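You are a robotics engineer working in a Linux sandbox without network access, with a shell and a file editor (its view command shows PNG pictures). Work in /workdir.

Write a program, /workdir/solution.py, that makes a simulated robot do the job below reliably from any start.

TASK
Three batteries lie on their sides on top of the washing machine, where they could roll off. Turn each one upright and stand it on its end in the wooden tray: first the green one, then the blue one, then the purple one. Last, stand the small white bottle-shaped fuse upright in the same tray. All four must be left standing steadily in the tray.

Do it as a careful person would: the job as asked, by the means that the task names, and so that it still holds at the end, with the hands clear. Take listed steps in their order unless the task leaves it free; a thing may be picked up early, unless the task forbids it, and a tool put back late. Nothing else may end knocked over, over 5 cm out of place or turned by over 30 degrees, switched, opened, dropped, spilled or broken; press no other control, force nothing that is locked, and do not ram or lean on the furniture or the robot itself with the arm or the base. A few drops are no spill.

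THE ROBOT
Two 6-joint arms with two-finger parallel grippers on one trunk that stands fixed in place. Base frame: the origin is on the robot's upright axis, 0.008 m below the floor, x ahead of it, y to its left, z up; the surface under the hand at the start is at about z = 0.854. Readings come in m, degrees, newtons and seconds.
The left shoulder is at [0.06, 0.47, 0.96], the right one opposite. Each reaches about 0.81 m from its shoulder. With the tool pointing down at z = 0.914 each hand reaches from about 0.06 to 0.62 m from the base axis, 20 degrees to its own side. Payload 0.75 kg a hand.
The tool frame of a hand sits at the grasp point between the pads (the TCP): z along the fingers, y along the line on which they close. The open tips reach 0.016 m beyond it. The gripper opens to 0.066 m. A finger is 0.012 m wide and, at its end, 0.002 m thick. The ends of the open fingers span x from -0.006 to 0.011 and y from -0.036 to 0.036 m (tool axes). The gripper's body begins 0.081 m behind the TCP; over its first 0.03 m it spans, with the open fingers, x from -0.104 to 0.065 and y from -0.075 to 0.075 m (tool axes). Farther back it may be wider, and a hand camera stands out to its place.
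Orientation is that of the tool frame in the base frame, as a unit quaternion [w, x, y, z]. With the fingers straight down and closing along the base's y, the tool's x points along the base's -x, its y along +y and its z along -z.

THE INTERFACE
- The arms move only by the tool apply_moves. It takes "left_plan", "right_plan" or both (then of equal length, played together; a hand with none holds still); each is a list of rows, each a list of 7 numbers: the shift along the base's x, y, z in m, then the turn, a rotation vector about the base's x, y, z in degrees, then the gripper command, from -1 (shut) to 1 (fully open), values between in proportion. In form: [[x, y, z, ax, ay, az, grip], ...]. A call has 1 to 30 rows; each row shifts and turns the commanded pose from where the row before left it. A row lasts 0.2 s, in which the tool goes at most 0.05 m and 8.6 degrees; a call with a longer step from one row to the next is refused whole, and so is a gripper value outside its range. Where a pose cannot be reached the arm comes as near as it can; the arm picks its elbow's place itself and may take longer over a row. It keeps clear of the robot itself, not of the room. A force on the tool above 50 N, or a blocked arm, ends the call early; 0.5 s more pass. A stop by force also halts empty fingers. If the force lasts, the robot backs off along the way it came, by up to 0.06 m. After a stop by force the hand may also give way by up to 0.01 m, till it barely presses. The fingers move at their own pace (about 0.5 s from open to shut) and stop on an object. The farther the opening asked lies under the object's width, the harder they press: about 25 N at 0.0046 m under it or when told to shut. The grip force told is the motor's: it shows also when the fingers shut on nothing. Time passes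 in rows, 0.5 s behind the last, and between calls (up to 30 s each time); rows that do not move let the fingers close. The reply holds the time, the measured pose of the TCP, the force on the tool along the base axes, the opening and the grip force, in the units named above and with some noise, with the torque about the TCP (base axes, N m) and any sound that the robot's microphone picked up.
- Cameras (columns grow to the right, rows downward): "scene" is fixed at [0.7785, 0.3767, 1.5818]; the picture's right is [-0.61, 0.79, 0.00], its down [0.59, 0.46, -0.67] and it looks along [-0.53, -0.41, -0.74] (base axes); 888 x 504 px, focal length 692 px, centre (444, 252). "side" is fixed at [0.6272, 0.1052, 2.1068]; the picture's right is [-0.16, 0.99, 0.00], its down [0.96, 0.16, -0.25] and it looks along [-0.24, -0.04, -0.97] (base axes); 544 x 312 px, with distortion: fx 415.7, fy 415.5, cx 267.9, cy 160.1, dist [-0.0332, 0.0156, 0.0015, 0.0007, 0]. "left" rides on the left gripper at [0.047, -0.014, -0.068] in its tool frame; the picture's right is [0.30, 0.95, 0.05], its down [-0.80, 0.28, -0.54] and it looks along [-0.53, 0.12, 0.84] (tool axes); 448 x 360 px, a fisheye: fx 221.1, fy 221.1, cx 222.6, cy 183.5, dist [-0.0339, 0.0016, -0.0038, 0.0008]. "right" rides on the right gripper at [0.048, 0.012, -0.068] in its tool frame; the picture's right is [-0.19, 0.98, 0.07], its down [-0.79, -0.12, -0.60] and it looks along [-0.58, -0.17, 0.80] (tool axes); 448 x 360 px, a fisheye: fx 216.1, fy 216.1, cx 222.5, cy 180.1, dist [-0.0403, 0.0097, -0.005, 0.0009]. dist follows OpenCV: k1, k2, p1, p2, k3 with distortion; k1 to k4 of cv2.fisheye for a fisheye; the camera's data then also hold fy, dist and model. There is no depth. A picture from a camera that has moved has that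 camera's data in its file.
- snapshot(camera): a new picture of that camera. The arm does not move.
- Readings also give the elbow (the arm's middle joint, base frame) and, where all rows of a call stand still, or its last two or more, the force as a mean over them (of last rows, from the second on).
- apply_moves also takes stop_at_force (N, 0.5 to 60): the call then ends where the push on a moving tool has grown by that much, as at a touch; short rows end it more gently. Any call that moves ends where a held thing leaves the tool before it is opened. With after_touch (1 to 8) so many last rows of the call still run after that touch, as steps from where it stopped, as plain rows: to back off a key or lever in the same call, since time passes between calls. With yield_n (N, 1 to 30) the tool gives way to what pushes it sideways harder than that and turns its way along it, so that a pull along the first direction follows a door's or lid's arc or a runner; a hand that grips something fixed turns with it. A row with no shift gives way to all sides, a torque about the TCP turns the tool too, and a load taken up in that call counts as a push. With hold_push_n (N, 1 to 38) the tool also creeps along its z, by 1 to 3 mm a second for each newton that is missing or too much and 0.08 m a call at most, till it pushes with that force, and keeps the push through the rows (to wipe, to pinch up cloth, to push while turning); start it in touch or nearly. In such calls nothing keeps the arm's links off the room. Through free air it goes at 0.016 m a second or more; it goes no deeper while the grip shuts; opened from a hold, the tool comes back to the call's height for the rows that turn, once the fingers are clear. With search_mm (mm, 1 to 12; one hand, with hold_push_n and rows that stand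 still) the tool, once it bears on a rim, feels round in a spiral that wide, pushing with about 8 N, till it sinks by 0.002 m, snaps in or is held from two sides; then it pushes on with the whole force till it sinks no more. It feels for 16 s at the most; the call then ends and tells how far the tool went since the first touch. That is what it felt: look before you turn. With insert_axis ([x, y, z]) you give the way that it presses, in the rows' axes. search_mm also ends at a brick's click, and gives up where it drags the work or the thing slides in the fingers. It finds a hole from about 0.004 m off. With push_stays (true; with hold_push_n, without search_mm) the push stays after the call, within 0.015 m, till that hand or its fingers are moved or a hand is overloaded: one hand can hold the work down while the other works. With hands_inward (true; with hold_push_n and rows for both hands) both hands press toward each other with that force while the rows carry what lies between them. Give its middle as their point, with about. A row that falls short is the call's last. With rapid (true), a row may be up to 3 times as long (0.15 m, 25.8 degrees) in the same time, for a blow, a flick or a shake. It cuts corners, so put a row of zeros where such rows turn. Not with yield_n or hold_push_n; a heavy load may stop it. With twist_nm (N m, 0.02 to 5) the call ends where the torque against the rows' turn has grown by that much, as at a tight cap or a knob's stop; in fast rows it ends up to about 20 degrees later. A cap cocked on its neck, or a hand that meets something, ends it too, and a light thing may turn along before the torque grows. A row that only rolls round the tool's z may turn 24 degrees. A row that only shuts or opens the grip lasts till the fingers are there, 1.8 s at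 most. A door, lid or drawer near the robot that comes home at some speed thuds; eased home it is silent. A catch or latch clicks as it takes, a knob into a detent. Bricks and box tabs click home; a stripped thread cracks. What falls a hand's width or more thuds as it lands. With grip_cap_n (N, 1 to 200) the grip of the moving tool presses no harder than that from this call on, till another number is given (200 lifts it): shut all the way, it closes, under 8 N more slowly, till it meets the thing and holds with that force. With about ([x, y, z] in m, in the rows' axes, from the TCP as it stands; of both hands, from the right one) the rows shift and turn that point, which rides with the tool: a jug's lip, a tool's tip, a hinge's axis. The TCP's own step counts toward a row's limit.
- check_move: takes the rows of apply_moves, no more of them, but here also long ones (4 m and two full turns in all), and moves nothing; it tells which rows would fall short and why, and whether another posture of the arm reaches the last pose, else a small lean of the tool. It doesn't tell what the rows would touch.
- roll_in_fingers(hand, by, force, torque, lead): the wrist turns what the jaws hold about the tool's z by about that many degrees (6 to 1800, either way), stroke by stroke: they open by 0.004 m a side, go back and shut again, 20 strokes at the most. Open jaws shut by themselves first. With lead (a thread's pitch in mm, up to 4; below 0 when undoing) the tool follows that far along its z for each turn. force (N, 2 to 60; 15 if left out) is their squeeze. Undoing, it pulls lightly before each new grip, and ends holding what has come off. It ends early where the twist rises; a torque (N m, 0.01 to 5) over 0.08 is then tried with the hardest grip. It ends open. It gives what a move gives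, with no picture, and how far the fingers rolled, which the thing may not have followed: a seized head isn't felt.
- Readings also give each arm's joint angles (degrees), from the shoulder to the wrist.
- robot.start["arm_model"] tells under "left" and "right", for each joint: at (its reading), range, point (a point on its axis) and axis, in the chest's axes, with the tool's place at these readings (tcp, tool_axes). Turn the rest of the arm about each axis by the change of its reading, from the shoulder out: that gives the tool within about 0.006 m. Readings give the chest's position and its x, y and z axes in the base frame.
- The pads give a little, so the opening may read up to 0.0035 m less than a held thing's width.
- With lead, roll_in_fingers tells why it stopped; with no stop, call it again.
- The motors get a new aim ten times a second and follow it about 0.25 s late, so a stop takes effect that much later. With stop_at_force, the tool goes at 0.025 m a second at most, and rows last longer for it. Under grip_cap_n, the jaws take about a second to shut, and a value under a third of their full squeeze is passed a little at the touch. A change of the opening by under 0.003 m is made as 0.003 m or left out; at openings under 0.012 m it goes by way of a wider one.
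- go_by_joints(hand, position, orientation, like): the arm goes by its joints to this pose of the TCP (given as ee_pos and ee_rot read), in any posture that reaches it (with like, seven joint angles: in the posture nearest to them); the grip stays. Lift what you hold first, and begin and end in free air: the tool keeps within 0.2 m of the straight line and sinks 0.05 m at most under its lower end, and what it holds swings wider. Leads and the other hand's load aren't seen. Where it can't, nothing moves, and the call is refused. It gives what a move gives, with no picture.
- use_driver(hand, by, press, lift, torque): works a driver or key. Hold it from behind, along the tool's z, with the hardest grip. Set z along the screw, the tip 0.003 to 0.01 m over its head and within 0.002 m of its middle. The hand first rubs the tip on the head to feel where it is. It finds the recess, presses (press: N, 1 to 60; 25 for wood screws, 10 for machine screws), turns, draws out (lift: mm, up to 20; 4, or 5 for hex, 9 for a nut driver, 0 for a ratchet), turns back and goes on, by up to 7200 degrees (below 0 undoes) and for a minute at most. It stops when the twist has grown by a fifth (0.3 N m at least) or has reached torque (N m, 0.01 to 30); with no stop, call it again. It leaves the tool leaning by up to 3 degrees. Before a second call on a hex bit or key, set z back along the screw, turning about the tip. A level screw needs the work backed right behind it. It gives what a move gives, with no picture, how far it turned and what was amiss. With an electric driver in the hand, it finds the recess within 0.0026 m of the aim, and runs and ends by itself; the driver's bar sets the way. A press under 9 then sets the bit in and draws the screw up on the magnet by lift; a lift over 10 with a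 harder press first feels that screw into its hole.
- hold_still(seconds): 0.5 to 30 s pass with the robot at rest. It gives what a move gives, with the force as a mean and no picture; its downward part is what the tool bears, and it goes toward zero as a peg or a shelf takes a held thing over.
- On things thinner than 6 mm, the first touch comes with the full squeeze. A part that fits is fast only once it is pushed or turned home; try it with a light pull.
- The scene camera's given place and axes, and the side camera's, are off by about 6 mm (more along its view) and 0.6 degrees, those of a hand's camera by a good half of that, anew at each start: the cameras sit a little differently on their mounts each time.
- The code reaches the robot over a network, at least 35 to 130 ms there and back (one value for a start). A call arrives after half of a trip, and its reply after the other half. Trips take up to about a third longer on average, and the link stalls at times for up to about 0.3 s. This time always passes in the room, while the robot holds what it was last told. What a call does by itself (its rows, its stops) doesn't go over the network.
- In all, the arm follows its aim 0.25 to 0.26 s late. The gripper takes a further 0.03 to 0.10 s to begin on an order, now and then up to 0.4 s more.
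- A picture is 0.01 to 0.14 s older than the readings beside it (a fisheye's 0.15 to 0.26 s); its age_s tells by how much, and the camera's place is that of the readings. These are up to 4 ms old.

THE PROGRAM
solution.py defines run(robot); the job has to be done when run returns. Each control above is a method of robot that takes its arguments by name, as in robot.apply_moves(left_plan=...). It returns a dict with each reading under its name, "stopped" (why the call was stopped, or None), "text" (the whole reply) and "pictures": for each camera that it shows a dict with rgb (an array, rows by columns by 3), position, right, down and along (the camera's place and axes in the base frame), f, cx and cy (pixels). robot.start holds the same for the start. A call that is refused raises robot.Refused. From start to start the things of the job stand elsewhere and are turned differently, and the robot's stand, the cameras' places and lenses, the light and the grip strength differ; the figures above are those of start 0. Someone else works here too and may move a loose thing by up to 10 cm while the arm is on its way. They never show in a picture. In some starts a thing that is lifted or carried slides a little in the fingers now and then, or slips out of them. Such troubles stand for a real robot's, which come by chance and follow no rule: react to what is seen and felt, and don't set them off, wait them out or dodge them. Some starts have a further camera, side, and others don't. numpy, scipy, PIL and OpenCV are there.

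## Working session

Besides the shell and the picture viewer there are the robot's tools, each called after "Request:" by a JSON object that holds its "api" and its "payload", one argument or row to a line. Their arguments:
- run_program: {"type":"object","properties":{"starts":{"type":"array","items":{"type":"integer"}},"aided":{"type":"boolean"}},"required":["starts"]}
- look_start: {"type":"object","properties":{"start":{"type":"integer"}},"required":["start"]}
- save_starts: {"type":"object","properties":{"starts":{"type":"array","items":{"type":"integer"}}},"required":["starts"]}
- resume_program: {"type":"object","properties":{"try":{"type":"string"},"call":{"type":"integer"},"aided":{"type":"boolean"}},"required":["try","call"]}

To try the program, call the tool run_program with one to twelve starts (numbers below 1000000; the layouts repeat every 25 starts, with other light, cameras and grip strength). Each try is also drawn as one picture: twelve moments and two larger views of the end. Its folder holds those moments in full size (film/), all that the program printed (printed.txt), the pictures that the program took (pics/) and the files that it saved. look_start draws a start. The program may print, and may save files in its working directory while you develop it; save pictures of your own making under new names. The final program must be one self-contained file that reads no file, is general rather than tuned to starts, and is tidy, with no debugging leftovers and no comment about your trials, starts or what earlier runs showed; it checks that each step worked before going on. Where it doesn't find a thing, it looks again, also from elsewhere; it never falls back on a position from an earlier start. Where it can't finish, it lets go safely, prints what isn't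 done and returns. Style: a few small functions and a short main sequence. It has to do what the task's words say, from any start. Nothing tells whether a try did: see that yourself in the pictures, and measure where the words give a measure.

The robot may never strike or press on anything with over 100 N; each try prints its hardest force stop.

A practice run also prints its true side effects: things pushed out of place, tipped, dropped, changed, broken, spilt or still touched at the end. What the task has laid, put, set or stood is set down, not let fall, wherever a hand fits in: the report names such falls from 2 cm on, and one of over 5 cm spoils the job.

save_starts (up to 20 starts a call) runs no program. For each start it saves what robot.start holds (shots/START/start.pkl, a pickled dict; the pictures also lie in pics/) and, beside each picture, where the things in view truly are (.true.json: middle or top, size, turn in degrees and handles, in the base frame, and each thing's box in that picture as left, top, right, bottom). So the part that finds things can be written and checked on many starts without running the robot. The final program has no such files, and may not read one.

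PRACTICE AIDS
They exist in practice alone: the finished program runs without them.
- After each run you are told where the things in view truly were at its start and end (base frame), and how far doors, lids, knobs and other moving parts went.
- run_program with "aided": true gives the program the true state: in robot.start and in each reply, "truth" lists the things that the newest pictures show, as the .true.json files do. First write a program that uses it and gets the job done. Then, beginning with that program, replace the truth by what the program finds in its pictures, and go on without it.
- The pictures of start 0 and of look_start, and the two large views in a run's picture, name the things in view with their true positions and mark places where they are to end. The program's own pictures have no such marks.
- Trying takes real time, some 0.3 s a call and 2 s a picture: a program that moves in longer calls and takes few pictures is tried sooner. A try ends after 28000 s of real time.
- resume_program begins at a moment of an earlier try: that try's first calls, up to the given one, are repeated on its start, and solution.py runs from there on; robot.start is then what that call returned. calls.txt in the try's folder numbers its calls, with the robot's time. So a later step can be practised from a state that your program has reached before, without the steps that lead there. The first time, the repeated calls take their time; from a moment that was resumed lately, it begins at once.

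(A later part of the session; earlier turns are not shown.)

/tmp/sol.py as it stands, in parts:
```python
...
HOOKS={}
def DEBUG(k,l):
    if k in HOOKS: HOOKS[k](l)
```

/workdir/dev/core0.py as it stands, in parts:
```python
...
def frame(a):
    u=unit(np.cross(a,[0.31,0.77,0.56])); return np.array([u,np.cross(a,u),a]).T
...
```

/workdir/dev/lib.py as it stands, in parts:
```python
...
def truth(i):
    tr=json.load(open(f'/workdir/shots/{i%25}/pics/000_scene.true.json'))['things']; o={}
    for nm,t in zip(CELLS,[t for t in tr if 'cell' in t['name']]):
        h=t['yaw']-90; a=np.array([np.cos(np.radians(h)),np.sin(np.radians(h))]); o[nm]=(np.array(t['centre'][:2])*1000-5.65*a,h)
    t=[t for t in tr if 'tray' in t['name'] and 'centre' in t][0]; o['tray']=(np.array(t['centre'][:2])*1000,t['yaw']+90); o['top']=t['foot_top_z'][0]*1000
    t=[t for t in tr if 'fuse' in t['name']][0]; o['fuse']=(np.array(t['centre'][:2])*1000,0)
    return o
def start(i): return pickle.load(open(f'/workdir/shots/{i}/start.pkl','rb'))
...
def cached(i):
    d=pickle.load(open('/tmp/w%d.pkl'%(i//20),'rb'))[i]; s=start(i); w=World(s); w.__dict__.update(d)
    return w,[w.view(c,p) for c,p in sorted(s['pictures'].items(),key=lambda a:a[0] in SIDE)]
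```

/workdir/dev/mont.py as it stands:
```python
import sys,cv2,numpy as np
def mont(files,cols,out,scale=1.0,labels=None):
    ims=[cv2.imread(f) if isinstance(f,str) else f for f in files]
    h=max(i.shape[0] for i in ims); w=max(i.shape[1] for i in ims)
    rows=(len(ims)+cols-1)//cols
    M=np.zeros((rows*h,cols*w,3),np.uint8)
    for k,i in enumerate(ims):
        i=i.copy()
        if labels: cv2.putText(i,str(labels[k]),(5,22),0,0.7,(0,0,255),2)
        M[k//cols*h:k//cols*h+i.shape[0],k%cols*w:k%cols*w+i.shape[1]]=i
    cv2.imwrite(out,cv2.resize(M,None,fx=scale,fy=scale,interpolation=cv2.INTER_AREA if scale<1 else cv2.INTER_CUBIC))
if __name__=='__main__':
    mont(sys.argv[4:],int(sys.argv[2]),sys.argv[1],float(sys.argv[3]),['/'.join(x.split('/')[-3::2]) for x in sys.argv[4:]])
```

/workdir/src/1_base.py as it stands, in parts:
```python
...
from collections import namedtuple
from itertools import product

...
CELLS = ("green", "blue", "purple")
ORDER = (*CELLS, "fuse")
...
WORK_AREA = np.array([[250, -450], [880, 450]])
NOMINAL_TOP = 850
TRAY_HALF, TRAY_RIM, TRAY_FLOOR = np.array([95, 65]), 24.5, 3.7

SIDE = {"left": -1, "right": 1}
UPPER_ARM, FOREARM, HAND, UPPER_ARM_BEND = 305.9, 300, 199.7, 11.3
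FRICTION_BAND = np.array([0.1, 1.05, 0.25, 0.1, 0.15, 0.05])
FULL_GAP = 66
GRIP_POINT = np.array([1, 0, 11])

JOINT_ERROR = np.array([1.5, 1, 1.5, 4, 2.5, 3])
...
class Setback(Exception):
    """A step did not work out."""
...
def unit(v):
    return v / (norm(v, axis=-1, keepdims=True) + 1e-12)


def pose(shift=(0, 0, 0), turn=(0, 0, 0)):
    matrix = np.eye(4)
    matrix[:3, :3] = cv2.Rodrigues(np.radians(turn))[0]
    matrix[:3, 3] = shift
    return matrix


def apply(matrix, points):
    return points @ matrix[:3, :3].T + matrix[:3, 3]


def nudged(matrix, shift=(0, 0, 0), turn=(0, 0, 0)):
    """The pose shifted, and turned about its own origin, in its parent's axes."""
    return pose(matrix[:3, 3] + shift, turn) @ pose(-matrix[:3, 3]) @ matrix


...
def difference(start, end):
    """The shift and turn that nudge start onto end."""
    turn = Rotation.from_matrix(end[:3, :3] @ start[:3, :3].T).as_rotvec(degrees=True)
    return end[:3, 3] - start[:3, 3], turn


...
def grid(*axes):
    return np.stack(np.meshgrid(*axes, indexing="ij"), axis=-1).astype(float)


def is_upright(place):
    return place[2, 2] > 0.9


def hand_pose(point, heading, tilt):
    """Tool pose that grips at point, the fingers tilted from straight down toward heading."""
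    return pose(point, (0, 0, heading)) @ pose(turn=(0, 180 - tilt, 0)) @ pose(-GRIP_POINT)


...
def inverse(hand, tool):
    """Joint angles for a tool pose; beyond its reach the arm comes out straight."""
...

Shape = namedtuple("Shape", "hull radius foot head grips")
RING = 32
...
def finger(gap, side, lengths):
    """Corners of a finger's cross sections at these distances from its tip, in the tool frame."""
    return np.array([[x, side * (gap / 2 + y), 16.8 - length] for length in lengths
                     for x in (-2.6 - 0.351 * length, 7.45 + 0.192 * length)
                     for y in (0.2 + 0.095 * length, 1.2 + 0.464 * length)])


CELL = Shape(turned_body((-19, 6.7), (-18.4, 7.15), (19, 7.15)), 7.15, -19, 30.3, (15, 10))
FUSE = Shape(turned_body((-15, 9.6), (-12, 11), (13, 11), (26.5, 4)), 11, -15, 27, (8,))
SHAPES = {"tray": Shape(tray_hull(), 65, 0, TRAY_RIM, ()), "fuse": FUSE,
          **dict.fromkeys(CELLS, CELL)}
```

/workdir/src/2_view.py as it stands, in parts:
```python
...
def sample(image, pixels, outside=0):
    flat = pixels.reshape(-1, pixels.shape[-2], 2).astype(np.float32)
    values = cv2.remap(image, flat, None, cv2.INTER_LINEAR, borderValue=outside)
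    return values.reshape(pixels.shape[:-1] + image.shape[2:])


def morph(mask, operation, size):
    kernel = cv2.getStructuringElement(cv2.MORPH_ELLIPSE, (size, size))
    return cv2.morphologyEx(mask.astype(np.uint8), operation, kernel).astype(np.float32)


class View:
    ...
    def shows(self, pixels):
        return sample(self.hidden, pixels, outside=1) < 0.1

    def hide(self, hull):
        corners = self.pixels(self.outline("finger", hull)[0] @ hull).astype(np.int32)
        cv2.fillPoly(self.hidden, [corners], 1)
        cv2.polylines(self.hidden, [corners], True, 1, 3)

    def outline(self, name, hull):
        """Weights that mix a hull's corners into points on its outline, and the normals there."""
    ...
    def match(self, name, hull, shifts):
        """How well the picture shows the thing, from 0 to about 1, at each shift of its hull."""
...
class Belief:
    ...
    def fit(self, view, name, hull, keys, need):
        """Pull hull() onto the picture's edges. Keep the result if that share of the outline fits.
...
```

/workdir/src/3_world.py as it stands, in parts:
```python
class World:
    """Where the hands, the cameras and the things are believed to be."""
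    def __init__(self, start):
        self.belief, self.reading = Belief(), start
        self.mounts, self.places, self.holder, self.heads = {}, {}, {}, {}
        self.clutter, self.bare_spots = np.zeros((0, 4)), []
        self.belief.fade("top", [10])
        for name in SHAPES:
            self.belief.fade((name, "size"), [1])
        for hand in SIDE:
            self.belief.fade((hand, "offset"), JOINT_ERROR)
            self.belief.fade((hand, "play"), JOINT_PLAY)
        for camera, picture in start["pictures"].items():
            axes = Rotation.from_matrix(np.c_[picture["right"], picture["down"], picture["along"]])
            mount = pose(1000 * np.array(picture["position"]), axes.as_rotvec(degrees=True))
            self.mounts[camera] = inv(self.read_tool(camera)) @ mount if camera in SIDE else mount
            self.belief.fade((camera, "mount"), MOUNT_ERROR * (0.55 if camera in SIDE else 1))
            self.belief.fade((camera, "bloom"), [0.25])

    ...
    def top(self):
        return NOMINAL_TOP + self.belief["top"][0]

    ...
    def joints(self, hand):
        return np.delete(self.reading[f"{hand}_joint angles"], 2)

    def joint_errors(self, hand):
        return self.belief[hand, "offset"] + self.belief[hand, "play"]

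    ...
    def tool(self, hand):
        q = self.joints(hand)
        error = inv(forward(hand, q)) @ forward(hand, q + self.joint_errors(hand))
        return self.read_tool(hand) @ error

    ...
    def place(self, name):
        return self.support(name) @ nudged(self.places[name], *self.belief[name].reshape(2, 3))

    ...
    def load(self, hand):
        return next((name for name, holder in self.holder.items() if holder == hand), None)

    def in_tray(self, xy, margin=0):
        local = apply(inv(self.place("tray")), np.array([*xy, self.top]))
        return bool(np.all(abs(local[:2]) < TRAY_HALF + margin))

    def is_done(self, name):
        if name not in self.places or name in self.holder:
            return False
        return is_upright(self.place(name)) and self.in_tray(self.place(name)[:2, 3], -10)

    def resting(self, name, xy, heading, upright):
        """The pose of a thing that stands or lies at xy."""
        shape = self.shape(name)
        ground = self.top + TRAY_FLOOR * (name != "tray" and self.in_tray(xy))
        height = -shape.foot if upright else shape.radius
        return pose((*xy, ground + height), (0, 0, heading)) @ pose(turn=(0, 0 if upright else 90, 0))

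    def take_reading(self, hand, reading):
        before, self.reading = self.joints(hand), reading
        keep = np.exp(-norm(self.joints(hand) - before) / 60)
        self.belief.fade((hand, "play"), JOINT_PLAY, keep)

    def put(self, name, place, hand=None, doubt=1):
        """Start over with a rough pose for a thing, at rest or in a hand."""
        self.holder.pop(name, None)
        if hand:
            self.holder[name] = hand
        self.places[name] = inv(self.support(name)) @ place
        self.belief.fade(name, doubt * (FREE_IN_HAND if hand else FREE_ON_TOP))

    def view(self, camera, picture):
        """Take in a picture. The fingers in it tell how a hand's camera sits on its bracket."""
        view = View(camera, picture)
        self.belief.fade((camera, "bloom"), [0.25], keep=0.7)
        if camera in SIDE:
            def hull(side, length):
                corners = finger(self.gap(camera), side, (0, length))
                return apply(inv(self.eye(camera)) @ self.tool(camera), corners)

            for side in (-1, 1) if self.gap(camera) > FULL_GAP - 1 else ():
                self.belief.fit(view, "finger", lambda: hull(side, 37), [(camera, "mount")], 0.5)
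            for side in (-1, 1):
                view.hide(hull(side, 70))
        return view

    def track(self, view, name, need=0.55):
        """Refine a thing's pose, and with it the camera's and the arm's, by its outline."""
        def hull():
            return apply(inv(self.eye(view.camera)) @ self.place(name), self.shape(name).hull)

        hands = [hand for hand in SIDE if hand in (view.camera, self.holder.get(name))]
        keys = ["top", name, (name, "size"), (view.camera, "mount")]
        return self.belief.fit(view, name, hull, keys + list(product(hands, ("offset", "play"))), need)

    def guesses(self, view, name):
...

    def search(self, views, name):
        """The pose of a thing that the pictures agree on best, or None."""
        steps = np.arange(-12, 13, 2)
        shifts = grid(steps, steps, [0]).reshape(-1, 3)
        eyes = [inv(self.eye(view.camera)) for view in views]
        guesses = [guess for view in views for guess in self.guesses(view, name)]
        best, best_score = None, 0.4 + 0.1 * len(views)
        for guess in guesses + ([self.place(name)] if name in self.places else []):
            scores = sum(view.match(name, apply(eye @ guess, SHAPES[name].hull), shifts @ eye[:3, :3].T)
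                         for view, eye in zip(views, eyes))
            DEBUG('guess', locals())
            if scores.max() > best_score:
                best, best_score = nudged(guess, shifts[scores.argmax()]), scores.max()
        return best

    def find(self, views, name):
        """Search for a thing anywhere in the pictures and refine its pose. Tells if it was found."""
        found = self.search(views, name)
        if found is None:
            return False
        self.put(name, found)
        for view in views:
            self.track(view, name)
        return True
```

```bash
cd /workdir && python3 - <<'E'
import re
p='src/1_base.py'; s=open(p).read()
s=s.replace('''FRICTION_BAND =''','''JOINT_RANGE = np.array([[-60, -60, 30, -165, 13, -168], [150, 64, 150, 165, 120, 168]])
FRICTION_BAND =''')
s=s.replace('''CELL = Shape(''','''def balls(centres, radius):
    return np.c_[centres, np.full(len(centres), radius)]


def moved(matrix, body):
    return np.c_[apply(matrix, body[:, :3]), body[:, 3]]


def lowest(body):
    return np.min(body[:, 2] - body[:, 3])


def gripper(gap):
    """Balls (x, y, z, radius) that cover the fingers, the cameras, the rail and the wrist."""
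    fingers = [finger(gap, side, (0, 5, 11, 18, 26, 35, 45, 57, 70)) for side in (-1, 1)]
    return np.r_[balls(np.concatenate(fingers), 0), HOUSING, HOUSING * [1, -1, 1, 1]]


HOUSING = np.array([[-100, 11, -103, 13], [-104, 11, -114, 14], [-78, 11, -92, 14], [-50, 0, -115, 28],
                    [0, 55, -98, 26], [0, 20, -98, 28], [54, 14, -79, 18], [0, 0, -145, 42],
                    [0, 0, -200, 48]])
CELL = Shape(''')
s=s.replace('''Shape = namedtuple("Shape", "hull radius foot head grips")''','''Shape = namedtuple("Shape", "hull radius foot head grip")''')
s=s.replace("30.3, (15, 10))","30.3, 14)").replace("27, (8,))","27, 7)").replace("TRAY_RIM, ())","TRAY_RIM, 0)")
open(p,'w').write(s)

p='src/3_world.py'; s=open(p).read()
s=s.replace("self.mounts, self.places, self.holder, self.heads = {}, {}, {}, {}","self.mounts, self.places, self.holder, self.head_signs = {}, {}, {}, {}")
s=s[:s.index("    def search(")]
s=s.replace('''        return self.belief.fit(view, name, hull, keys + list(product(hands, ("offset", "play"))), need)
''','''        fits = self.belief.fit(view, name, hull, keys + list(product(hands, ("offset", "play"))), need)
        if fits and name in CELLS and name not in self.holder and not is_upright(self.place(name)):
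            self.weigh_ends(view, name)
        return fits

    def weigh_ends(self, view, name):
        """Collect signs of which end a lying battery's cap is on: it is bright beside its shadow."""
        axis, centre = (inv(self.eye(view.camera)) @ self.place(name))[:3, 2:].T
        across = unit(np.cross(centre, axis))
        sides = np.array([6.8 * np.cross(across, axis), 8.2 * across, -8.2 * across])
        ends = np.outer([1, -1], [22, 23.5, 25])[..., None] * axis
        pixels = view.pixels(centre + sides[:, None, None] + ends)
        if view.shows(pixels).all():
            ridge, *flanks = sample(view.shade, pixels).mean(axis=2)
            head, foot = ridge - np.minimum(*flanks)
            self.head_signs[name] += np.tanh((head - foot) / 0.15) * min(view.focal / norm(centre), 1)
            DEBUG('ends', locals())
        if self.head_signs[name] < 0:
            self.head_signs[name] *= -1
            self.places[name] = self.places[name] @ pose(turn=(180, 0, 0))
''')
s=s.replace('''    def take_reading(''','''    def body(self, name):
        """Balls that cover a thing, or the tray's rim, in its own frame."""
        shape = self.shape(name)
        if name == "tray":
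            corners = (TRAY_HALF - 4) * [[1, 1], [1, -1], [-1, -1], [-1, 1]]
            rim = np.linspace(corners, np.roll(corners, 1, axis=0), 24).reshape(-1, 2)
            return balls(np.insert(rim, 2, TRAY_RIM - 3, axis=1), 4)
        heights = np.linspace(shape.foot + shape.radius, shape.head - shape.radius, 5)
        return balls(np.outer(heights, [0, 0, 1]), shape.radius)

    def obstacles(self, hand, name):
        """Balls over all that a hand must keep off while it handles the named thing."""
        bodies = [moved(self.tool(other), gripper(FULL_GAP)) for other in SIDE if other != hand]
        for other in self.places.keys() - {name}:
            may_topple = other != "tray" and is_upright(self.place(other))
            bodies.append(moved(self.place(other), self.body(other)) + [0, 0, 0, 5 * may_topple])
        return np.concatenate([self.clutter, *bodies])

    def take_reading(''')
s+='''    def search(self, views, name):
        """The pose of a thing that the pictures agree on best, or None. Its last pose wins a near tie."""
        steps = np.arange(-12, 13, 2)
        shifts = grid(steps, steps, [0]).reshape(-1, 3)
        eyes = [inv(self.eye(view.camera)) for view in views]
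        guesses = [(guess, 1 if is_upright(guess) != (name in CELLS) else 0.85)
                   for view in views for guess in self.guesses(view, name)]
        best, best_score = None, 0.4 + 0.1 * len(views)
        for guess, weight in guesses + ([(self.place(name), 1.1)] if name in self.places else []):
            scores = weight * sum(
                view.match(name, apply(eye @ guess, SHAPES[name].hull), shifts @ eye[:3, :3].T)
                for view, eye in zip(views, eyes))
            DEBUG('guess', locals())
            if scores.max() > best_score:
                best, best_score = nudged(guess, shifts[scores.argmax()]), scores.max()
        return best

    def find(self, views, name):
        """Search for a thing anywhere in the pictures and refine its pose. Tells if it was found."""
        found = self.search(views, name)
        if found is None:
            return False
        if name not in self.places or norm(difference(self.place(name), found)) > 12:
            self.head_signs[name] = 0
        self.put(name, found)
        return any([self.track(view, name) for view in views])

    def map_surroundings(self, views):
        """Find the space that other things take up, and bare spots of the top round the tray."""
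        space = grid(*(np.arange(*ends, 12) for ends in WORK_AREA.T), self.top + np.arange(0, 280, 25))
        coloured = plain = 0
        for view in views:
            to_camera = inv(self.eye(view.camera))
            foreign = view.like["vivid"].copy()
            for name in self.places:
                view.paint(foreign, apply(to_camera @ self.place(name), self.shape(name).hull), 0, 9)
            pixels = view.pixels(apply(to_camera, space))
            coloured += view.shows(pixels) & (sample(foreign, pixels) > 0.5)
            plain += view.shows(pixels) & (sample(foreign, pixels) < 0.5)
        filled = (coloured > 1) & (plain == 0) & (space[..., 2] > self.top)
        tops = np.max(space * filled[..., None], axis=2)[filled.any(axis=2)]
        self.clutter = balls(tops + [0, 0, 20], 25)
        bare = morph((plain[..., 0] > 1) & (coloured[..., 0] == 0), cv2.MORPH_ERODE, 7)
        self.bare_spots = [xy for xy in space[::3, ::3, 0, :2][bare[::3, ::3] > 0]
                           if self.in_tray(xy, 115) and not self.in_tray(xy, 35)]
        DEBUG('map', locals())


'''
open(p,'w').write(s)

p='src/2_view.py'; s=open(p).read()
s=s.replace('''    def hide(self, hull):
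        corners = self.pixels(self.outline("finger", hull)[0] @ hull).astype(np.int32)
        cv2.fillPoly(self.hidden, [corners], 1)
        cv2.polylines(self.hidden, [corners], True, 1, 3)
''','''    def paint(self, image, hull, value, border):
        corners = self.pixels(self.outline(None, hull)[0] @ hull).astype(np.int32)
        cv2.fillPoly(image, [corners], value)
        cv2.polylines(image, [corners], True, value, border)
''')
open(p,'w').write(s)
p='src/3_world.py'; s=open(p).read()
s=s.replace("view.hide(hull(side, 70))","view.paint(view.hidden, hull(side, 70), 1, 3)")
open(p,'w').write(s)
E
cat > dev/t7.py <<'E'
from lib import *
def plan_pic(w,i=None):
    im=np.full((330,460,3),255,np.uint8); px=lambda p:(int(230-p[1]/2),int(450-p[0]/2))
    for b in w.clutter: cv2.circle(im,px(b),int(b[3]/2),(200-int(min(200,(b[2]-w.top)*0.8)),)*2+(255,),-1)
    for n in w.places:
        for b in moved(w.place(n),w.body(n)): cv2.circle(im,px(b),int(b[3]/2),dict(tray=(0,128,200),green=(0,160,0),blue=(255,0,0),purple=(200,0,160),fuse=(90,90,90))[n],-1)
    for p in w.bare_spots: cv2.circle(im,px(p),2,(0,200,0),-1)
    if i is not None:
      for f in glob.glob(f'/workdir/shots/{i}/pics/*.true.json'):
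        for t in json.load(open(f))['things']:
            if 'foot_top_z' in t and t['foot_top_z'][0]>0.83 and not any(k in t['name'] for k in('cell','tray','fuse','tree')): cv2.circle(im,px(np.array(t['centre'])*1000),int(250*max(t['size'][:2])),(0,0,0),1)
            if 'dial' in t['name']:
                a=np.array(t['axis']); b=np.cross([0,0,1],a); c=np.array(t['pivot'])*1000; cv2.polylines(im,[np.array([px(c+a*x+b*y) for x,y in((0,300),(600,300),(600,-300),(0,-300))])],True,(0,0,0),1)
    im[0]=0; im[:,0]=0
    return im
if __name__=='__main__':
  ims=[]; I=list(map(int,sys.argv[1:]))
  for i in I:
    w,views=cached(i); w.map_surroundings(views); ims.append(plan_pic(w,i))
  mont(ims,4,'/workdir/pics/a.png',1,I)
E
cd dev && python3 t7.py 0 1 3 4 6 8 9 11 13 15 17 18 19 23 27 34
```

```text
(no output)
```

View /workdir/pics/a.png

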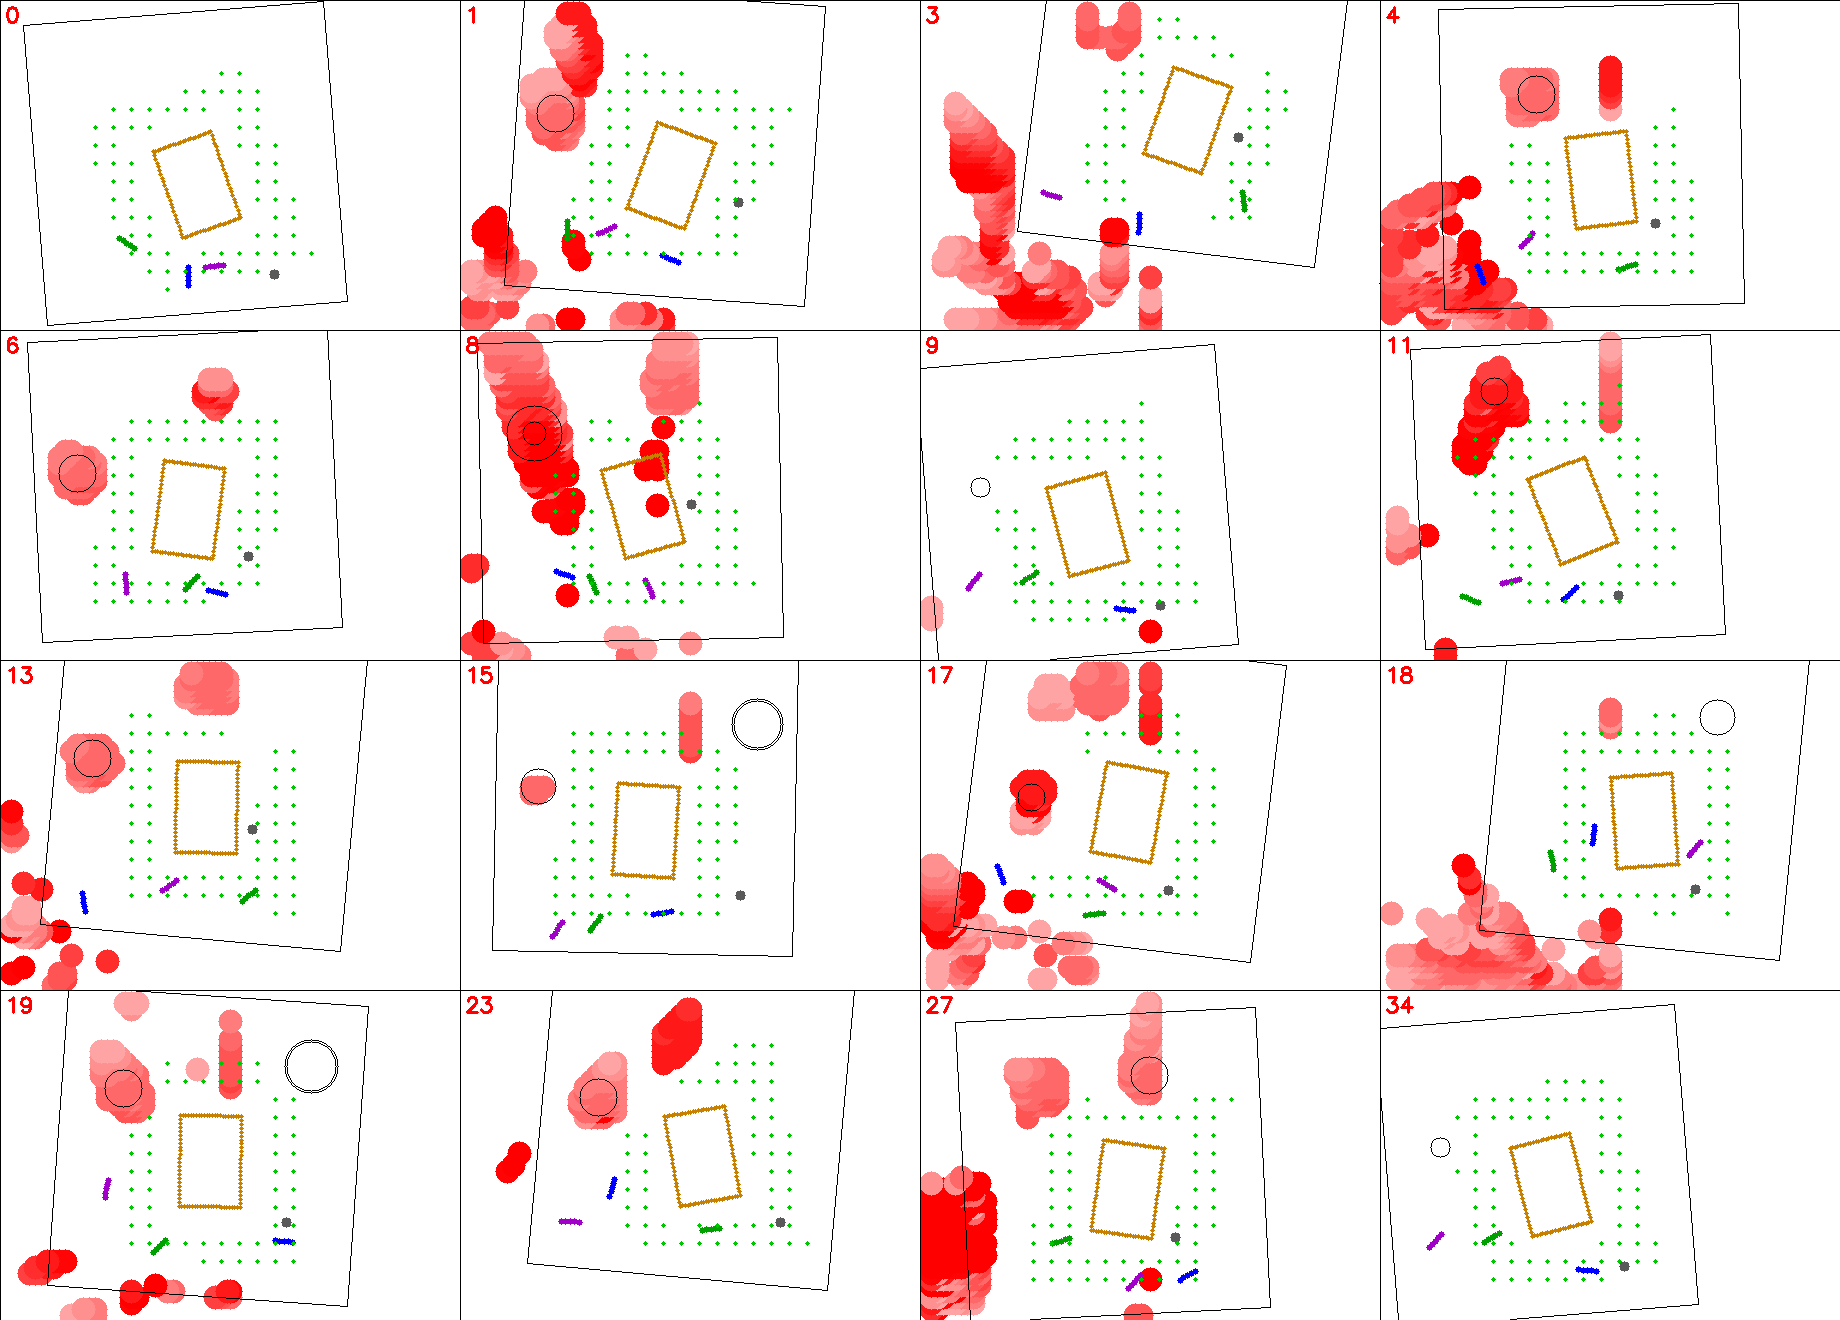

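```bash
cd /workdir && python3 - <<'E'
p='src/3_world.py'; s=open(p).read()
s=s.replace('''        filled = (coloured > 1) & (plain == 0) & (space[..., 2] > self.top)
        tops = np.max(space * filled[..., None], axis=2)[filled.any(axis=2)]
        self.clutter = balls(tops + [0, 0, 20], 25)
''','''        filled = (coloured > 1) & (plain == 0) & (space[..., 0] > CLUTTER_BEGINS)
        filled &= np.cumsum(filled - 0.5, axis=2) >= 0
        summits = filled[..., 1:] & (np.cumsum(filled[..., :0:-1], axis=2)[..., ::-1] == 1)
        self.clutter = balls(space[:, :, 1:][summits], 25)
''')
open(p,'w').write(s)
p='src/1_base.py'; s=open(p).read()
s=s.replace("NOMINAL_TOP = 850\n","NOMINAL_TOP, CLUTTER_BEGINS = 850, 500\n")
open(p,'w').write(s)
E
cat > src/4_plan.py <<'E'
# Planning. A hold is the pose of the tool in the frame of the thing.

Move = namedtuple("Move", "hand source hold target")


def width_in_fingers(shape, hold):
    endwise = abs(hold[2, 1]) > 0.7
    return shape.head - shape.foot if endwise else 2 * shape.radius


class Planner:
    """Finds the safest way to bring one thing into the tray, if need be by way of bare spots."""

    def __init__(self, world, name):
        self.world, self.name, self.shape = world, name, world.shape(name)
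        self.obstacles = {hand: world.obstacles(hand, name) for hand in SIDE}
        self.gripper = cache(gripper)

    def nearness(self, hand, body):
        """The cost of a body's nearness to the obstacles, which reach down to the top."""
        obstacles = self.obstacles[hand]
        above = (body[:, None, 2] - obstacles[:, 2]).clip(0)
        room = np.min(np.hypot(cdist(body[:, :2], obstacles[:, :2]), above) - body[:, 3:] - obstacles[:, 3])
        return 30 / room if room > 2.5 else np.inf

    def cost(self, hand, hold, place):
        """The cost of holding the thing like that at this pose; infinite where it can't be done."""
        tool = place @ hold
        q = inverse(hand, tool) - self.world.joint_errors(hand)
        slack = np.minimum(q - JOINT_RANGE[0], JOINT_RANGE[1] - q)
        if slack.min() < 0 or lowest(moved(tool, HOUSING)) < self.world.top + 6:
            return np.inf
        body = self.gripper(width_in_fingers(self.shape, hold) + FINGER_ROOM)
        return 2 * np.exp(-slack / 10).sum() + self.nearness(hand, moved(tool, body))

    def holds(self, upright):
        if upright:
            return [hand_pose((0, 0, self.shape.grip), 0, tilt) for tilt in (0, 15, 30, 38, 45)]
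        options = [(self.shape.grip, 0, tilt) for tilt in (-36, -39, -42)]
        options += product([5], (0, 180), (-25, 0, 20, 35))
        return [pose(turn=(0, -90, 0)) @ hand_pose((grip, 0, 0), heading, tilt)
                for grip, heading, tilt in options]

    def targets(self, spots, upright, step):
        """Resting poses at these spots, each with the cost of leaving the thing there."""
        places = [self.world.resting(self.name, xy, heading, upright)
                  for xy in spots for heading in range(0, 360, step)]
        body = self.world.body(self.name) + [0, 0, 0, 8]
        return places, np.array([2 * self.nearness("left", moved(place, body)) for place in places])

    def table(self, options, places):
        return np.array([[self.cost(*option, place) for place in places] for option in options])

    def best_move(self, options, sources, upright):
        """The first move of the cheapest way, for these (hand, hold) pairs and poses to start from."""
        first = self.table(options, sources)
        tray = self.world.place("tray")
        slots = apply(tray, grid(np.arange(-68, 69, 17), np.arange(-38, 39, 19), [0]).reshape(-1, 3))
        places, rest = self.targets(slots[:, :2], True, 15)
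        rest += [(tray[0, 3] + 100 - place[0, 3]) / FAR for place in places]
        onward = self.table(options, places) + rest
        if np.min(first.min(axis=1) + onward.min(axis=1)) > DETOUR_COST:
            spots, rest = self.targets(self.world.bare_spots, upright, 30)
            via, direct = self.table(options, spots), onward
            for _ in range(2):
                later = np.min(via + onward.min(axis=1, keepdims=True), axis=0)
                onward = np.c_[direct, via + rest + later + 2]
            places += spots
        total = first.min(axis=1) + onward.min(axis=1)
        best = total.argmin()
        DEBUG('plan', locals())
        if np.isinf(total[best]):
            raise Setback(f"no hand can bring the {self.name} one to the tray")
        hand, hold = options[best]
        return Move(hand, sources[first[best].argmin()], hold, places[onward[best].argmin()])

    def plan(self):
        place = self.world.place(self.name)
        upright = is_upright(place)
        sources = [place @ pose(turn=(0, 0, turn)) for turn in range(0, 360, 10 if upright else 360)]
        return self.best_move(list(product(SIDE, self.holds(upright))), sources, upright)


E
python3 - <<'E'
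p='/workdir/src/1_base.py'; s=open(p).read()
s=s.replace("from itertools","from functools import cache\nfrom itertools").replace("FULL_GAP = 66\n","FULL_GAP, FINGER_ROOM = 66, 14\nDETOUR_COST, FAR = 14, 40\n")
open(p,'w').write(s)
E
cat > dev/t8.py <<'E'
from lib import *
import time
def sim_world(i,rng=None):
    w=World(start(i)); t=truth(i); w.belief.mean[w.belief.blocks['top']]=t['top']-850
    for h in SIDE:
        T=hand_pose((240,-350*SIDE[h],990),40*SIDE[h],0); q=inverse(h,T)
        w.reading[h+'_ee_pos']=T[:3,3]/1000; w.reading[h+'_ee_rot']=np.roll(Rotation.from_matrix(T[:3,:3]).as_quat(),1); w.reading[h+'_joint angles']=np.insert(q,2,0)
        if rng: w.belief.mean[w.belief.blocks[h,'offset']]=rng.normal(size=6)*JOINT_ERROR*0.8
    for n in ('tray',*ORDER): w.put(n,w.resting(n,t[n][0],t[n][1],n not in CELLS))
    c,views=cached(i); c.map_surroundings(views); w.clutter=c.clutter
    d=[x for x in json.load(open(f'/workdir/shots/{i%25}/pics/000_scene.true.json'))['things'] if 'dial' in x['name']]
    w.bare_spots=c.bare_spots
    return w
if __name__=='__main__':
  for i in map(int,sys.argv[1:]):
    w=sim_world(i); out=f'{i:2d}'; t0=time.time(); L={}
    HOOKS['plan']=L.update
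    for n in ORDER:
        out+=f' | {n[0]}'
        for k in range(4):
            try: m=Planner(w,n).plan()
            except Setback: out+=' FAIL'; break
            w.put(n,m.target); loc=apply(inv(w.place('tray')),m.target[:3,3])*np.sign(w.place('tray')[0,0])
            out+=f" {m.hand[0].upper()}{L['total'].min():.1f}"
            if w.is_done(n): out+=f"({loc[0]:.0f},{loc[1]:.0f})"; break
    print(out,'%.0fs'%(time.time()-t0))
E
cd dev; export OMP_NUM_THREADS=1; (python3 t8.py $(seq 0 12) > /tmp/a.txt 2>&1 & python3 t8.py $(seq 13 24) > /tmp/b.txt 2>&1; wait); cat /tmp/a.txt /tmp/b.txt
```

```text
 0 | g L6.7(34,0) | b L7.8(-34,0) | p L13.0(0,19) | f FAIL 5s
 1 | g L11.4 L6.3(34,0) | b L8.9(-34,0) | p L13.5(0,19) | f R17.7(0,-19) 9s
 2 | g L5.7(34,0) | b R7.6(-34,0) | p L12.5(-0,19) | f R18.4(0,-19) 7s
 3 | g R10.9 R7.1(-17,0) | b R16.5 R12.0(-51,-19) | p L19.8 R14.5(51,-19) | f FAIL 11s
 4 | g R9.9(17,0) | b L8.0(-34,0) | p L14.5 L11.0(51,19) | f FAIL 8s
 5 | g L9.9 L5.1(34,-0) | b L7.2(-34,-0) | p L14.0(0,19) | f FAIL 10s
 6 | g L11.5 L5.6(34,0) | b R9.4(-34,0) | p L15.1(0,19) | f R20.1(0,-19) 11s
 7 | g L12.1 L5.4(34,0) | b R10.9 R7.0(-34,0) | p L15.1 L11.4(0,19) | f R19.0(0,-19) 16s
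 8 | g L6.1(34,-0) | b L11.0(-34,-0) | p L17.3 L13.3(0,-19) | f FAIL 11s
 9 | g L6.7(34,0) | b L10.6 L6.5(-34,-0) | p L13.2(0,19) | f FAIL 9s
10 | g L7.1(0,0) | b FAIL | p L10.0(51,19) | f R11.1(-51,0) 6s
11 | g L5.5(34,0) | b L11.8 L7.1(-34,0) | p L12.1(0,19) | f FAIL 10s
12 | g L5.1(34,0) | b L7.9(-34,0) | p L12.4(-0,19) | f FAIL 6s
13 | g R9.6(-34,0) | b L8.4(34,19) | p L16.1(0,-19) | f FAIL 6s
14 | g R9.6 R5.8(34,0) | b L8.9(-34,0) | p L12.8(0,19) | f R16.9(0,-19) 9s
15 | g L10.8(34,0) | b L7.8(-34,0) | p L14.8 L11.5(0,19) | f FAIL 8s
16 | g L8.8 L5.0(34,0) | b R10.7 L6.9(-34,0) | p L11.5(-0,19) | f FAIL 10s
17 | g L7.2(34,0) | b L7.1(-34,0) | p L18.7 L14.0(-0,19) | f FAIL 8s
18 | g L8.3(-34,0) | b L11.7(17,19) | p R13.2 R6.9(51,-19) | f R16.8(0,-19) 8s
19 | g L9.4 L5.6(34,-0) | b R10.7(-34,0) | p L12.8(0,19) | f R21.7(0,-19) 9s
20 | g L9.8 L5.7(34,-0) | b L7.0(-34,0) | p L16.3 L11.8(0,19) | f R18.0(0,-19) 13s
21 | g L10.7 L5.3(34,0) | b R7.7(-34,-0) | p L14.8 L11.3(0,19) | f R18.3(0,-19) 13s
22 | g L6.7(17,0) | b L10.0(-34,0) | p R12.0(51,-19) | f L21.2(51,19) 7s
23 | g R11.3 R6.3(34,-0) | b L11.5 R7.2(-34,0) | p L12.9(0,19) | f R20.1(0,-19) 11s
24 | g L6.0(34,0) | b R8.8(-34,0) | p L15.3 L11.6(0,19) | f FAIL 8s
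```

```bash
cd /workdir && sed -i 's/grid(np.arange(-68, 69, 17), np.arange(-38, 39, 19), \[0\])/grid([-62, 0, 62], [-31, 31], [0])/' src/4_plan.py && cd dev && export OMP_NUM_THREADS=1; (python3 t8.py $(seq 0 12) > /tmp/a.txt 2>&1 & python3 t8.py $(seq 13 24) > /tmp/b.txt 2>&1; wait); cat /tmp/a.txt /tmp/b.txt; python3 -c "
from lib import *
for i in (10,19,13): print(truth(i))"
```

```text
 0 | g L11.9(62,-31) | b L11.6(0,-31) | p L12.2(0,31) | f L18.0(62,31) 2s
 1 | g L16.1 L11.0(62,31) | b L13.0(0,31) | p L12.5(0,-31) | f R19.1(62,-31) 4s
 2 | g L10.7(62,31) | b R11.4(62,-31) | p L11.4(0,31) | f R15.1(0,-31) 2s
 3 | g R15.5 R11.8(0,-31) | b R18.4 R14.0(-62,31) | p L21.3 R16.1(-62,-31) | f R23.9(62,-31) 5s
 4 | g R14.6(0,-31) | b L10.8(62,31) | p L14.2 L10.7(-0,31) | f R20.4(-62,31) 5s
 5 | g L14.6 L9.9(62,31) | b L11.1(0,31) | p L14.5(62,-31) | f L14.6(0,-31) 5s
 6 | g L16.3 L10.5(62,31) | b R12.5(0,-31) | p L13.1(0,31) | f L19.1(62,-31) 4s
 7 | g L17.2 L10.5(62,31) | b R14.8 L11.0(0,31) | p L14.8 L11.1(0,-31) | f L20.6(-62,31) 9s
 8 | g L10.5(62,-31) | b L14.7 L10.8(62,31) | p L14.7 L10.7(0,-31) | f R20.3 L14.2(0,31) 10s
 9 | g L11.8(62,-31) | b L14.5 L10.4(0,-31) | p L12.3(0,31) | f L16.9(62,31) 4s
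10 | g L11.6(0,31) | b FAIL | p L15.2 R11.1(62,-31) | f R15.6(0,-31) 5s
11 | g L10.3(62,-31) | b L15.6 L11.0(-0,-31) | p L11.1(-0,31) | f L18.0(62,31) 5s
12 | g L10.3(62,-31) | b L11.8(62,31) | p L11.4(-0,31) | f R18.9(0,-31) 2s
13 | g R14.0(-0,-31) | b L12.2(0,31) | p L14.9(-62,31) | f R26.1 L21.0(-62,-31) 5s
14 | g R14.2 R10.4(62,-31) | b L13.0(0,31) | p L13.2(62,31) | f R14.4(-0,-31) 4s
15 | g L14.4 L10.3(62,31) | b L11.8(0,31) | p L14.5 L11.2(0,-31) | f L19.6(62,-31) 5s
16 | g L13.9 L10.1(62,-31) | b R14.6 L10.8(-0,-31) | p L10.6(0,31) | f L20.2(62,31) 5s
17 | g L11.8(0,31) | b L12.0(-0,-31) | p L16.8 L12.1(62,31) | f L20.3(-62,31) 3s
18 | g L12.2(0,31) | b L17.1(-62,31) | p R16.9 R10.6(62,-31) | f R15.4(0,-31) 5s
19 | g L14.5 L10.6(0,31) | b R14.7(0,-31) | p L12.7(62,31) | f L20.8(-62,31) 6s
20 | g L14.8 L10.7(62,31) | b L10.9(0,31) | p R15.3 R10.6(0,-31) | f R19.7(62,-31) 6s
21 | g L15.8 L10.4(0,31) | b R11.6(0,-31) | p L13.9 L10.4(62,31) | f L18.7(62,-31) 6s
22 | g L11.3(62,31) | b L12.9(-0,31) | p R11.8(62,-31) | f R15.1(0,-31) 2s
23 | g R16.0 R11.0(0,-31) | b L15.6 L11.3(0,31) | p L14.5(-62,31) | f R19.6(-62,-31) 7s
24 | g L11.2(0,31) | b L13.1(62,31) | p L15.5 L11.9(0,-31) | f R20.1(-62,-31) 4s
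{'green': (array([414.4,  51.3]), -198.0), 'blue': (array([416.7, -112.8]), 19.0), 'purple': (array([389.2, 196.9]), -31.0), 'tray': (array([545.0, -29.0]), -8.0), 'top': 848.0, 'fuse': (array([405.0, -72.0]), 0)}
{'green': (array([385.1, 133.1]), -224.0), 'blue': (array([389.5, -118.4]), -95.0), 'purple': (array([501.5, 241.8]), -192.0), 'tray': (array([551.0,  36.0]), -1.0), 'top': 849.0, 'fuse': (array([429.0, -118.0]), 0)}
{'green': (array([433.5, -41.5]), -52.0), 'blue': (array([413.4, 292.0]), 10.0), 'purple': (array([455.3, 116.4]), -234.0), 'tray': (array([608.0,  47.0]), -2.0), 'top': 851.0, 'fuse': (array([564.0, -45.0]), 0)}
```

```bash
cd /workdir && cat > src/4_plan.py <<'E'
# Planning. A hold is the pose of the tool in the frame of the thing.

Move = namedtuple("Move", "hand source hold target")


class Planner:
    """Finds the safest way to bring one thing into the tray, if need be by way of bare spots."""

    def __init__(self, world, name):
        self.world, self.name, self.shape = world, name, world.shape(name)
        self.obstacles = {hand: world.obstacles(hand, name) for hand in SIDE}

    def width(self, hold):
        endwise = abs(hold[2, 1]) > 0.7
        return self.shape.head - self.shape.foot if endwise else 2 * self.shape.radius

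    def cost(self, hand, hold, place):
        """The cost of holding the thing like that at this pose; infinite where it can't be done."""
        tool = place @ hold
        q = inverse(hand, tool) - self.world.joint_errors(hand)
        slack = np.minimum(q - JOINT_RANGE[0], JOINT_RANGE[1] - q)
        if slack.min() < 0 or lowest(moved(tool, HOUSING)) < self.world.top + 6:
            return np.inf
        room = clearance(moved(tool, gripper(self.width(hold) + FINGER_ROOM)), self.obstacles[hand])
        DEBUG('cost', locals())
        return 2 * np.exp(-slack / 10).sum() + 40 / room if room > 2 else np.inf

    def table(self, options, places):
        return np.array([[self.cost(*option, place) for place in places] for option in options])

    def holds(self, upright):
        if upright:
            return [hand_pose((0, 0, self.shape.grip), 0, tilt) for tilt in (0, 15, 30, 38, 45)]
        options = [*product([self.shape.grip], [0], (-36, -39, -42)),
                   *product((-7, 5, 15), (0, 180), (-30, -15, 0, 15, 33))]
        return [pose(turn=(0, -90, 0)) @ hand_pose((grip, 0, 0), heading, tilt)
                for grip, heading, tilt in options]

    def targets(self, spots, upright, step):
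        """Resting poses at these spots, and the cost of leaving the thing at each."""
        places = [self.world.resting(self.name, xy, heading, upright)
                  for xy in spots for heading in range(0, 360, step)]
        body, others = self.world.body(self.name), self.world.obstacles(None, self.name)
        room = np.array([clearance(moved(place, body), others) for place in places])
        return places, np.where(room > 15, 40 / room, np.inf)

    def slots(self):
        """Standing poses in the tray. The far ones come first, to leave the way to the others open."""
        tray = self.world.place("tray")
        places, costs = self.targets(apply(tray, SLOTS)[:, :2], True, 10)
        waiting = sum(not self.world.is_done(name) for name in ORDER) - 1
        return places, costs + [waiting * (tray[0, 3] - place[0, 3]) / 100 for place in places]

    def best_move(self, options, first, upright):
        """The index of the best (hand, hold), given the cost of taking each, and where to go with it."""
        places, rest = self.slots()
        onward = direct = self.table(options, places) + rest
        if np.min(first + direct.min(axis=1)) > WORTH_A_DETOUR:
            spots, rest = self.targets(self.world.bare_spots, upright, 30)
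            places, via = places + spots, self.table(options, spots)
            for _ in range(2):
                later = np.min(via + onward.min(axis=1, keepdims=True), axis=0)
                onward = np.c_[direct, via + rest + later]
        total = first + onward.min(axis=1)
        DEBUG('plan', locals())
        if np.isinf(total.min()):
            raise Setback(f"no hand can bring the {self.name} one to the tray")
        return total.argmin(), places[onward[total.argmin()].argmin()]

    def plan(self):
        place = self.world.place(self.name)
        upright = is_upright(place)
        sources = [place @ pose(turn=(0, 0, turn)) for turn in range(0, 360, 10 if upright else 360)]
        options = list(product(SIDE, self.holds(upright)))
        first = self.table(options, sources)
        best, target = self.best_move(options, first.min(axis=1), upright)
        return Move(options[best][0], sources[first[best].argmin()], options[best][1], target)


E
python3 - <<'E'
p='/workdir/src/1_base.py'; s=open(p).read()
s=s.replace("FULL_GAP, FINGER_ROOM = 66, 14\nDETOUR_COST, FAR = 14, 40\n","FULL_GAP, FINGER_ROOM = 66, 13\nWORTH_A_DETOUR = 14\n")
s=s.replace("\nSIDE = {","SLOTS = np.array(list(product((-62, 0, 62), (-31, 31), [0])))\n\nSIDE = {")
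s=s.replace("def gripper(gap):",'''def clearance(body, obstacles):
    """The least distance between two sets of balls; the obstacles reach down to the top."""
    above = (body[:, 2:3] - obstacles[:, 2]).clip(0)
    return np.min(np.hypot(cdist(body[:, :2], obstacles[:, :2]), above) - body[:, 3:] - obstacles[:, 3])


@cache
def gripper(gap):''')
open(p,'w').write(s)
p='/workdir/src/3_world.py'; s=open(p).read()
s=s.replace("for other in SIDE if other != hand]","for other in SIDE if hand and other != hand]")
open(p,'w').write(s)
p='/workdir/dev/t8.py'; s=open(p).read()
s=s.replace('''            try: m=Planner(w,n).plan()
''','''            try: P=Planner(w,n); m=P.plan()
''').replace('''            out+=f" {m.hand[0].upper()}{L['total'].min():.1f}"
''','''            out+=f" {m.hand[0].upper()}{L['total'].min():.0f}"; C={}; HOOKS['cost']=C.update
            for pl in (m.source,m.target): P.cost(m.hand,m.hold,pl); out+=f":{C['room']:.0f}/{C['slack'].min():.0f}"
            del HOOKS['cost']
''')
open(p,'w').write(s)
E
cd dev && export OMP_NUM_THREADS=1; (python3 t8.py $(seq 0 12) > /tmp/a.txt 2>&1 & python3 t8.py $(seq 13 24) > /tmp/b.txt 2>&1; wait); cat /tmp/a.txt /tmp/b.txt
```

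```text
/tmp/sol.py:645: RuntimeWarning: divide by zero encountered in divide
  return places, np.where(room > 15, 40 / room, np.inf)
 0 | g L5:29/34:13/14(62,-31) | b L7:20/37:16/22(0,-31) | p L7:20/15:17/21(0,31) | f FAIL 4s
 1 | g L8:40/13:58/37 L5:61/23:12/15(62,31) | b L8:24/30:11/21(0,31) | p L7:52/13:13/31(-62,31) | f R8:71/31:11/14(0,-31) 10s
 2 | g L5:62/18:13/15(62,31) | b R6:33/36:17/22(0,-31) | p L6:79/15:13/24(0,31) | f FAIL 5s
 3 | g R9:69/28:84/31 R7:103/34:13/11(0,-31) | b R11:122/12:77/24 R8:67/24:12/15(-62,-31) | p L14:46/13:63/17 R11:24/8:11/8(-62,31) | f FAIL 15s
 4 | g R9:11/35:11/11(62,-31) | b L6:89/21:13/18(62,31) | p L7:68/34:92/42 L5:105/38:17/21(-0,31) | f R9:32/25:10/9(0,-31) 10s
 5 | g L10:7/21:11/20(62,31) | b L6:60/18:16/20(0,31) | p L9:19/23:13/31(-62,31) | f L7:65/16:14/16(0,-31) 3s
 6 | g L8:23/36:39/35 L5:56/36:13/16(62,31) | b R8:35/15:15/10(0,-31) | p L9:20/25:10/26(0,31) | f FAIL 11s
 7 | g L9:12/23:77/39 L5:86/29:16/13(62,-31) | b L10:8/18:12/17(62,31) | p L7:55/35:101/43 L5:112/40:18/19(0,31) | f L9:28/20:11/11(0,-31) 17s
 8 | g L5:37/39:14/19(62,-31) | b L10:8/43:13/10(62,31) | p L9:16/19:12/25(-62,-31) | f L11:9/13:16/23(0,-31) 3s
 9 | g L6:38/10:13/23(62,-31) | b L7:49/34:69/38 L5:97/27:13/20(62,31) | p L7:175/3:16/33(0,31) | f L6:79/25:19/17(0,-31) 11s
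10 | g L6:50/20:12/8(62,31) | b R25:2/16:54/31 R6:56/38:17/22(0,-31) | p L7:59/17:12/15(0,31) | f FAIL 9s
11 | g L5:42/32:15/18(62,-31) | b L9:41/3:12/18(62,31) | p L6:100/20:17/22(-0,31) | f L7:82/26:14/16(-0,-31) 3s
12 | g L4:85/40:14/17(62,-31) | b L6:44/23:12/21(62,31) | p L6:79/13:16/27(-0,31) | f R12:74/24:5/9(0,-31) 3s
13 | g R9:34/13:10/9(-0,-31) | b L7:43/28:12/17(0,31) | p L8:55/13:12/19(-62,31) | f FAIL 4s
14 | g R8:18/12:12/17(62,-31) | b L8:29/24:13/15(0,31) | p L7:114/27:13/13(-62,-31) | f R7:49/32:14/15(-0,-31) 3s
15 | g L7:19/15:13/13(62,31) | b L7:41/25:13/8(62,-31) | p L8:19/25:13/17(0,31) | f L9:74/15:11/9(0,-31) 3s
16 | g L7:89/0:14/17(62,-31) | b R8:94/33:68/25 L6:103/21:16/27(0,31) | p L6:63/39:12/20(62,31) | f L9:19/11:14/19(-0,-31) 9s
17 | g L7:40/22:11/9(62,31) | b L6:99/26:13/16(0,31) | p L11:10/20:12/24(-62,31) | f R12:52/27:7/4(-0,-31) 3s
18 | g L7:69/29:13/10(0,31) | b L12:14/12:11/11(-62,31) | p R11:29/0:12/19(0,-31) | f FAIL 3s
19 | g L6:83/28:106/34 L5:103/35:16/11(62,-31) | b R11:8/23:15/12(0,-31) | p L7:107/11:13/21(0,31) | f FAIL 10s
20 | g L7:52/32:111/28 L5:88/29:13/16(62,31) | b L6:76/30:16/20(0,31) | p R8:51/23:58/41 R6:59/38:17/18(0,-31) | f FAIL 18s
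21 | g L9:14/14:10/11(62,-31) | b R7:62/14:16/15(0,-31) | p L8:42/11:13/21(0,31) | f FAIL 4s
22 | g L5:44/16:13/18(62,31) | b L8:20/21:12/21(-0,31) | p R7:39/19:13/15(62,-31) | f R8:64/31:10/14(0,-31) 3s
23 | g R8:27/26:88/30 R6:87/32:12/9(62,-31) | b L9:46/29:63/24 L6:85/25:15/15(0,31) | p L8:53/24:12/16(-62,31) | f R10:76/39:7/10(0,-31) 15s
24 | g L5:49/21:15/9(62,-31) | b L8:19/10:17/23(0,31) | p L9:18/13:12/17(62,31) | f L9:52/19:11/7(0,-31) 3s
```

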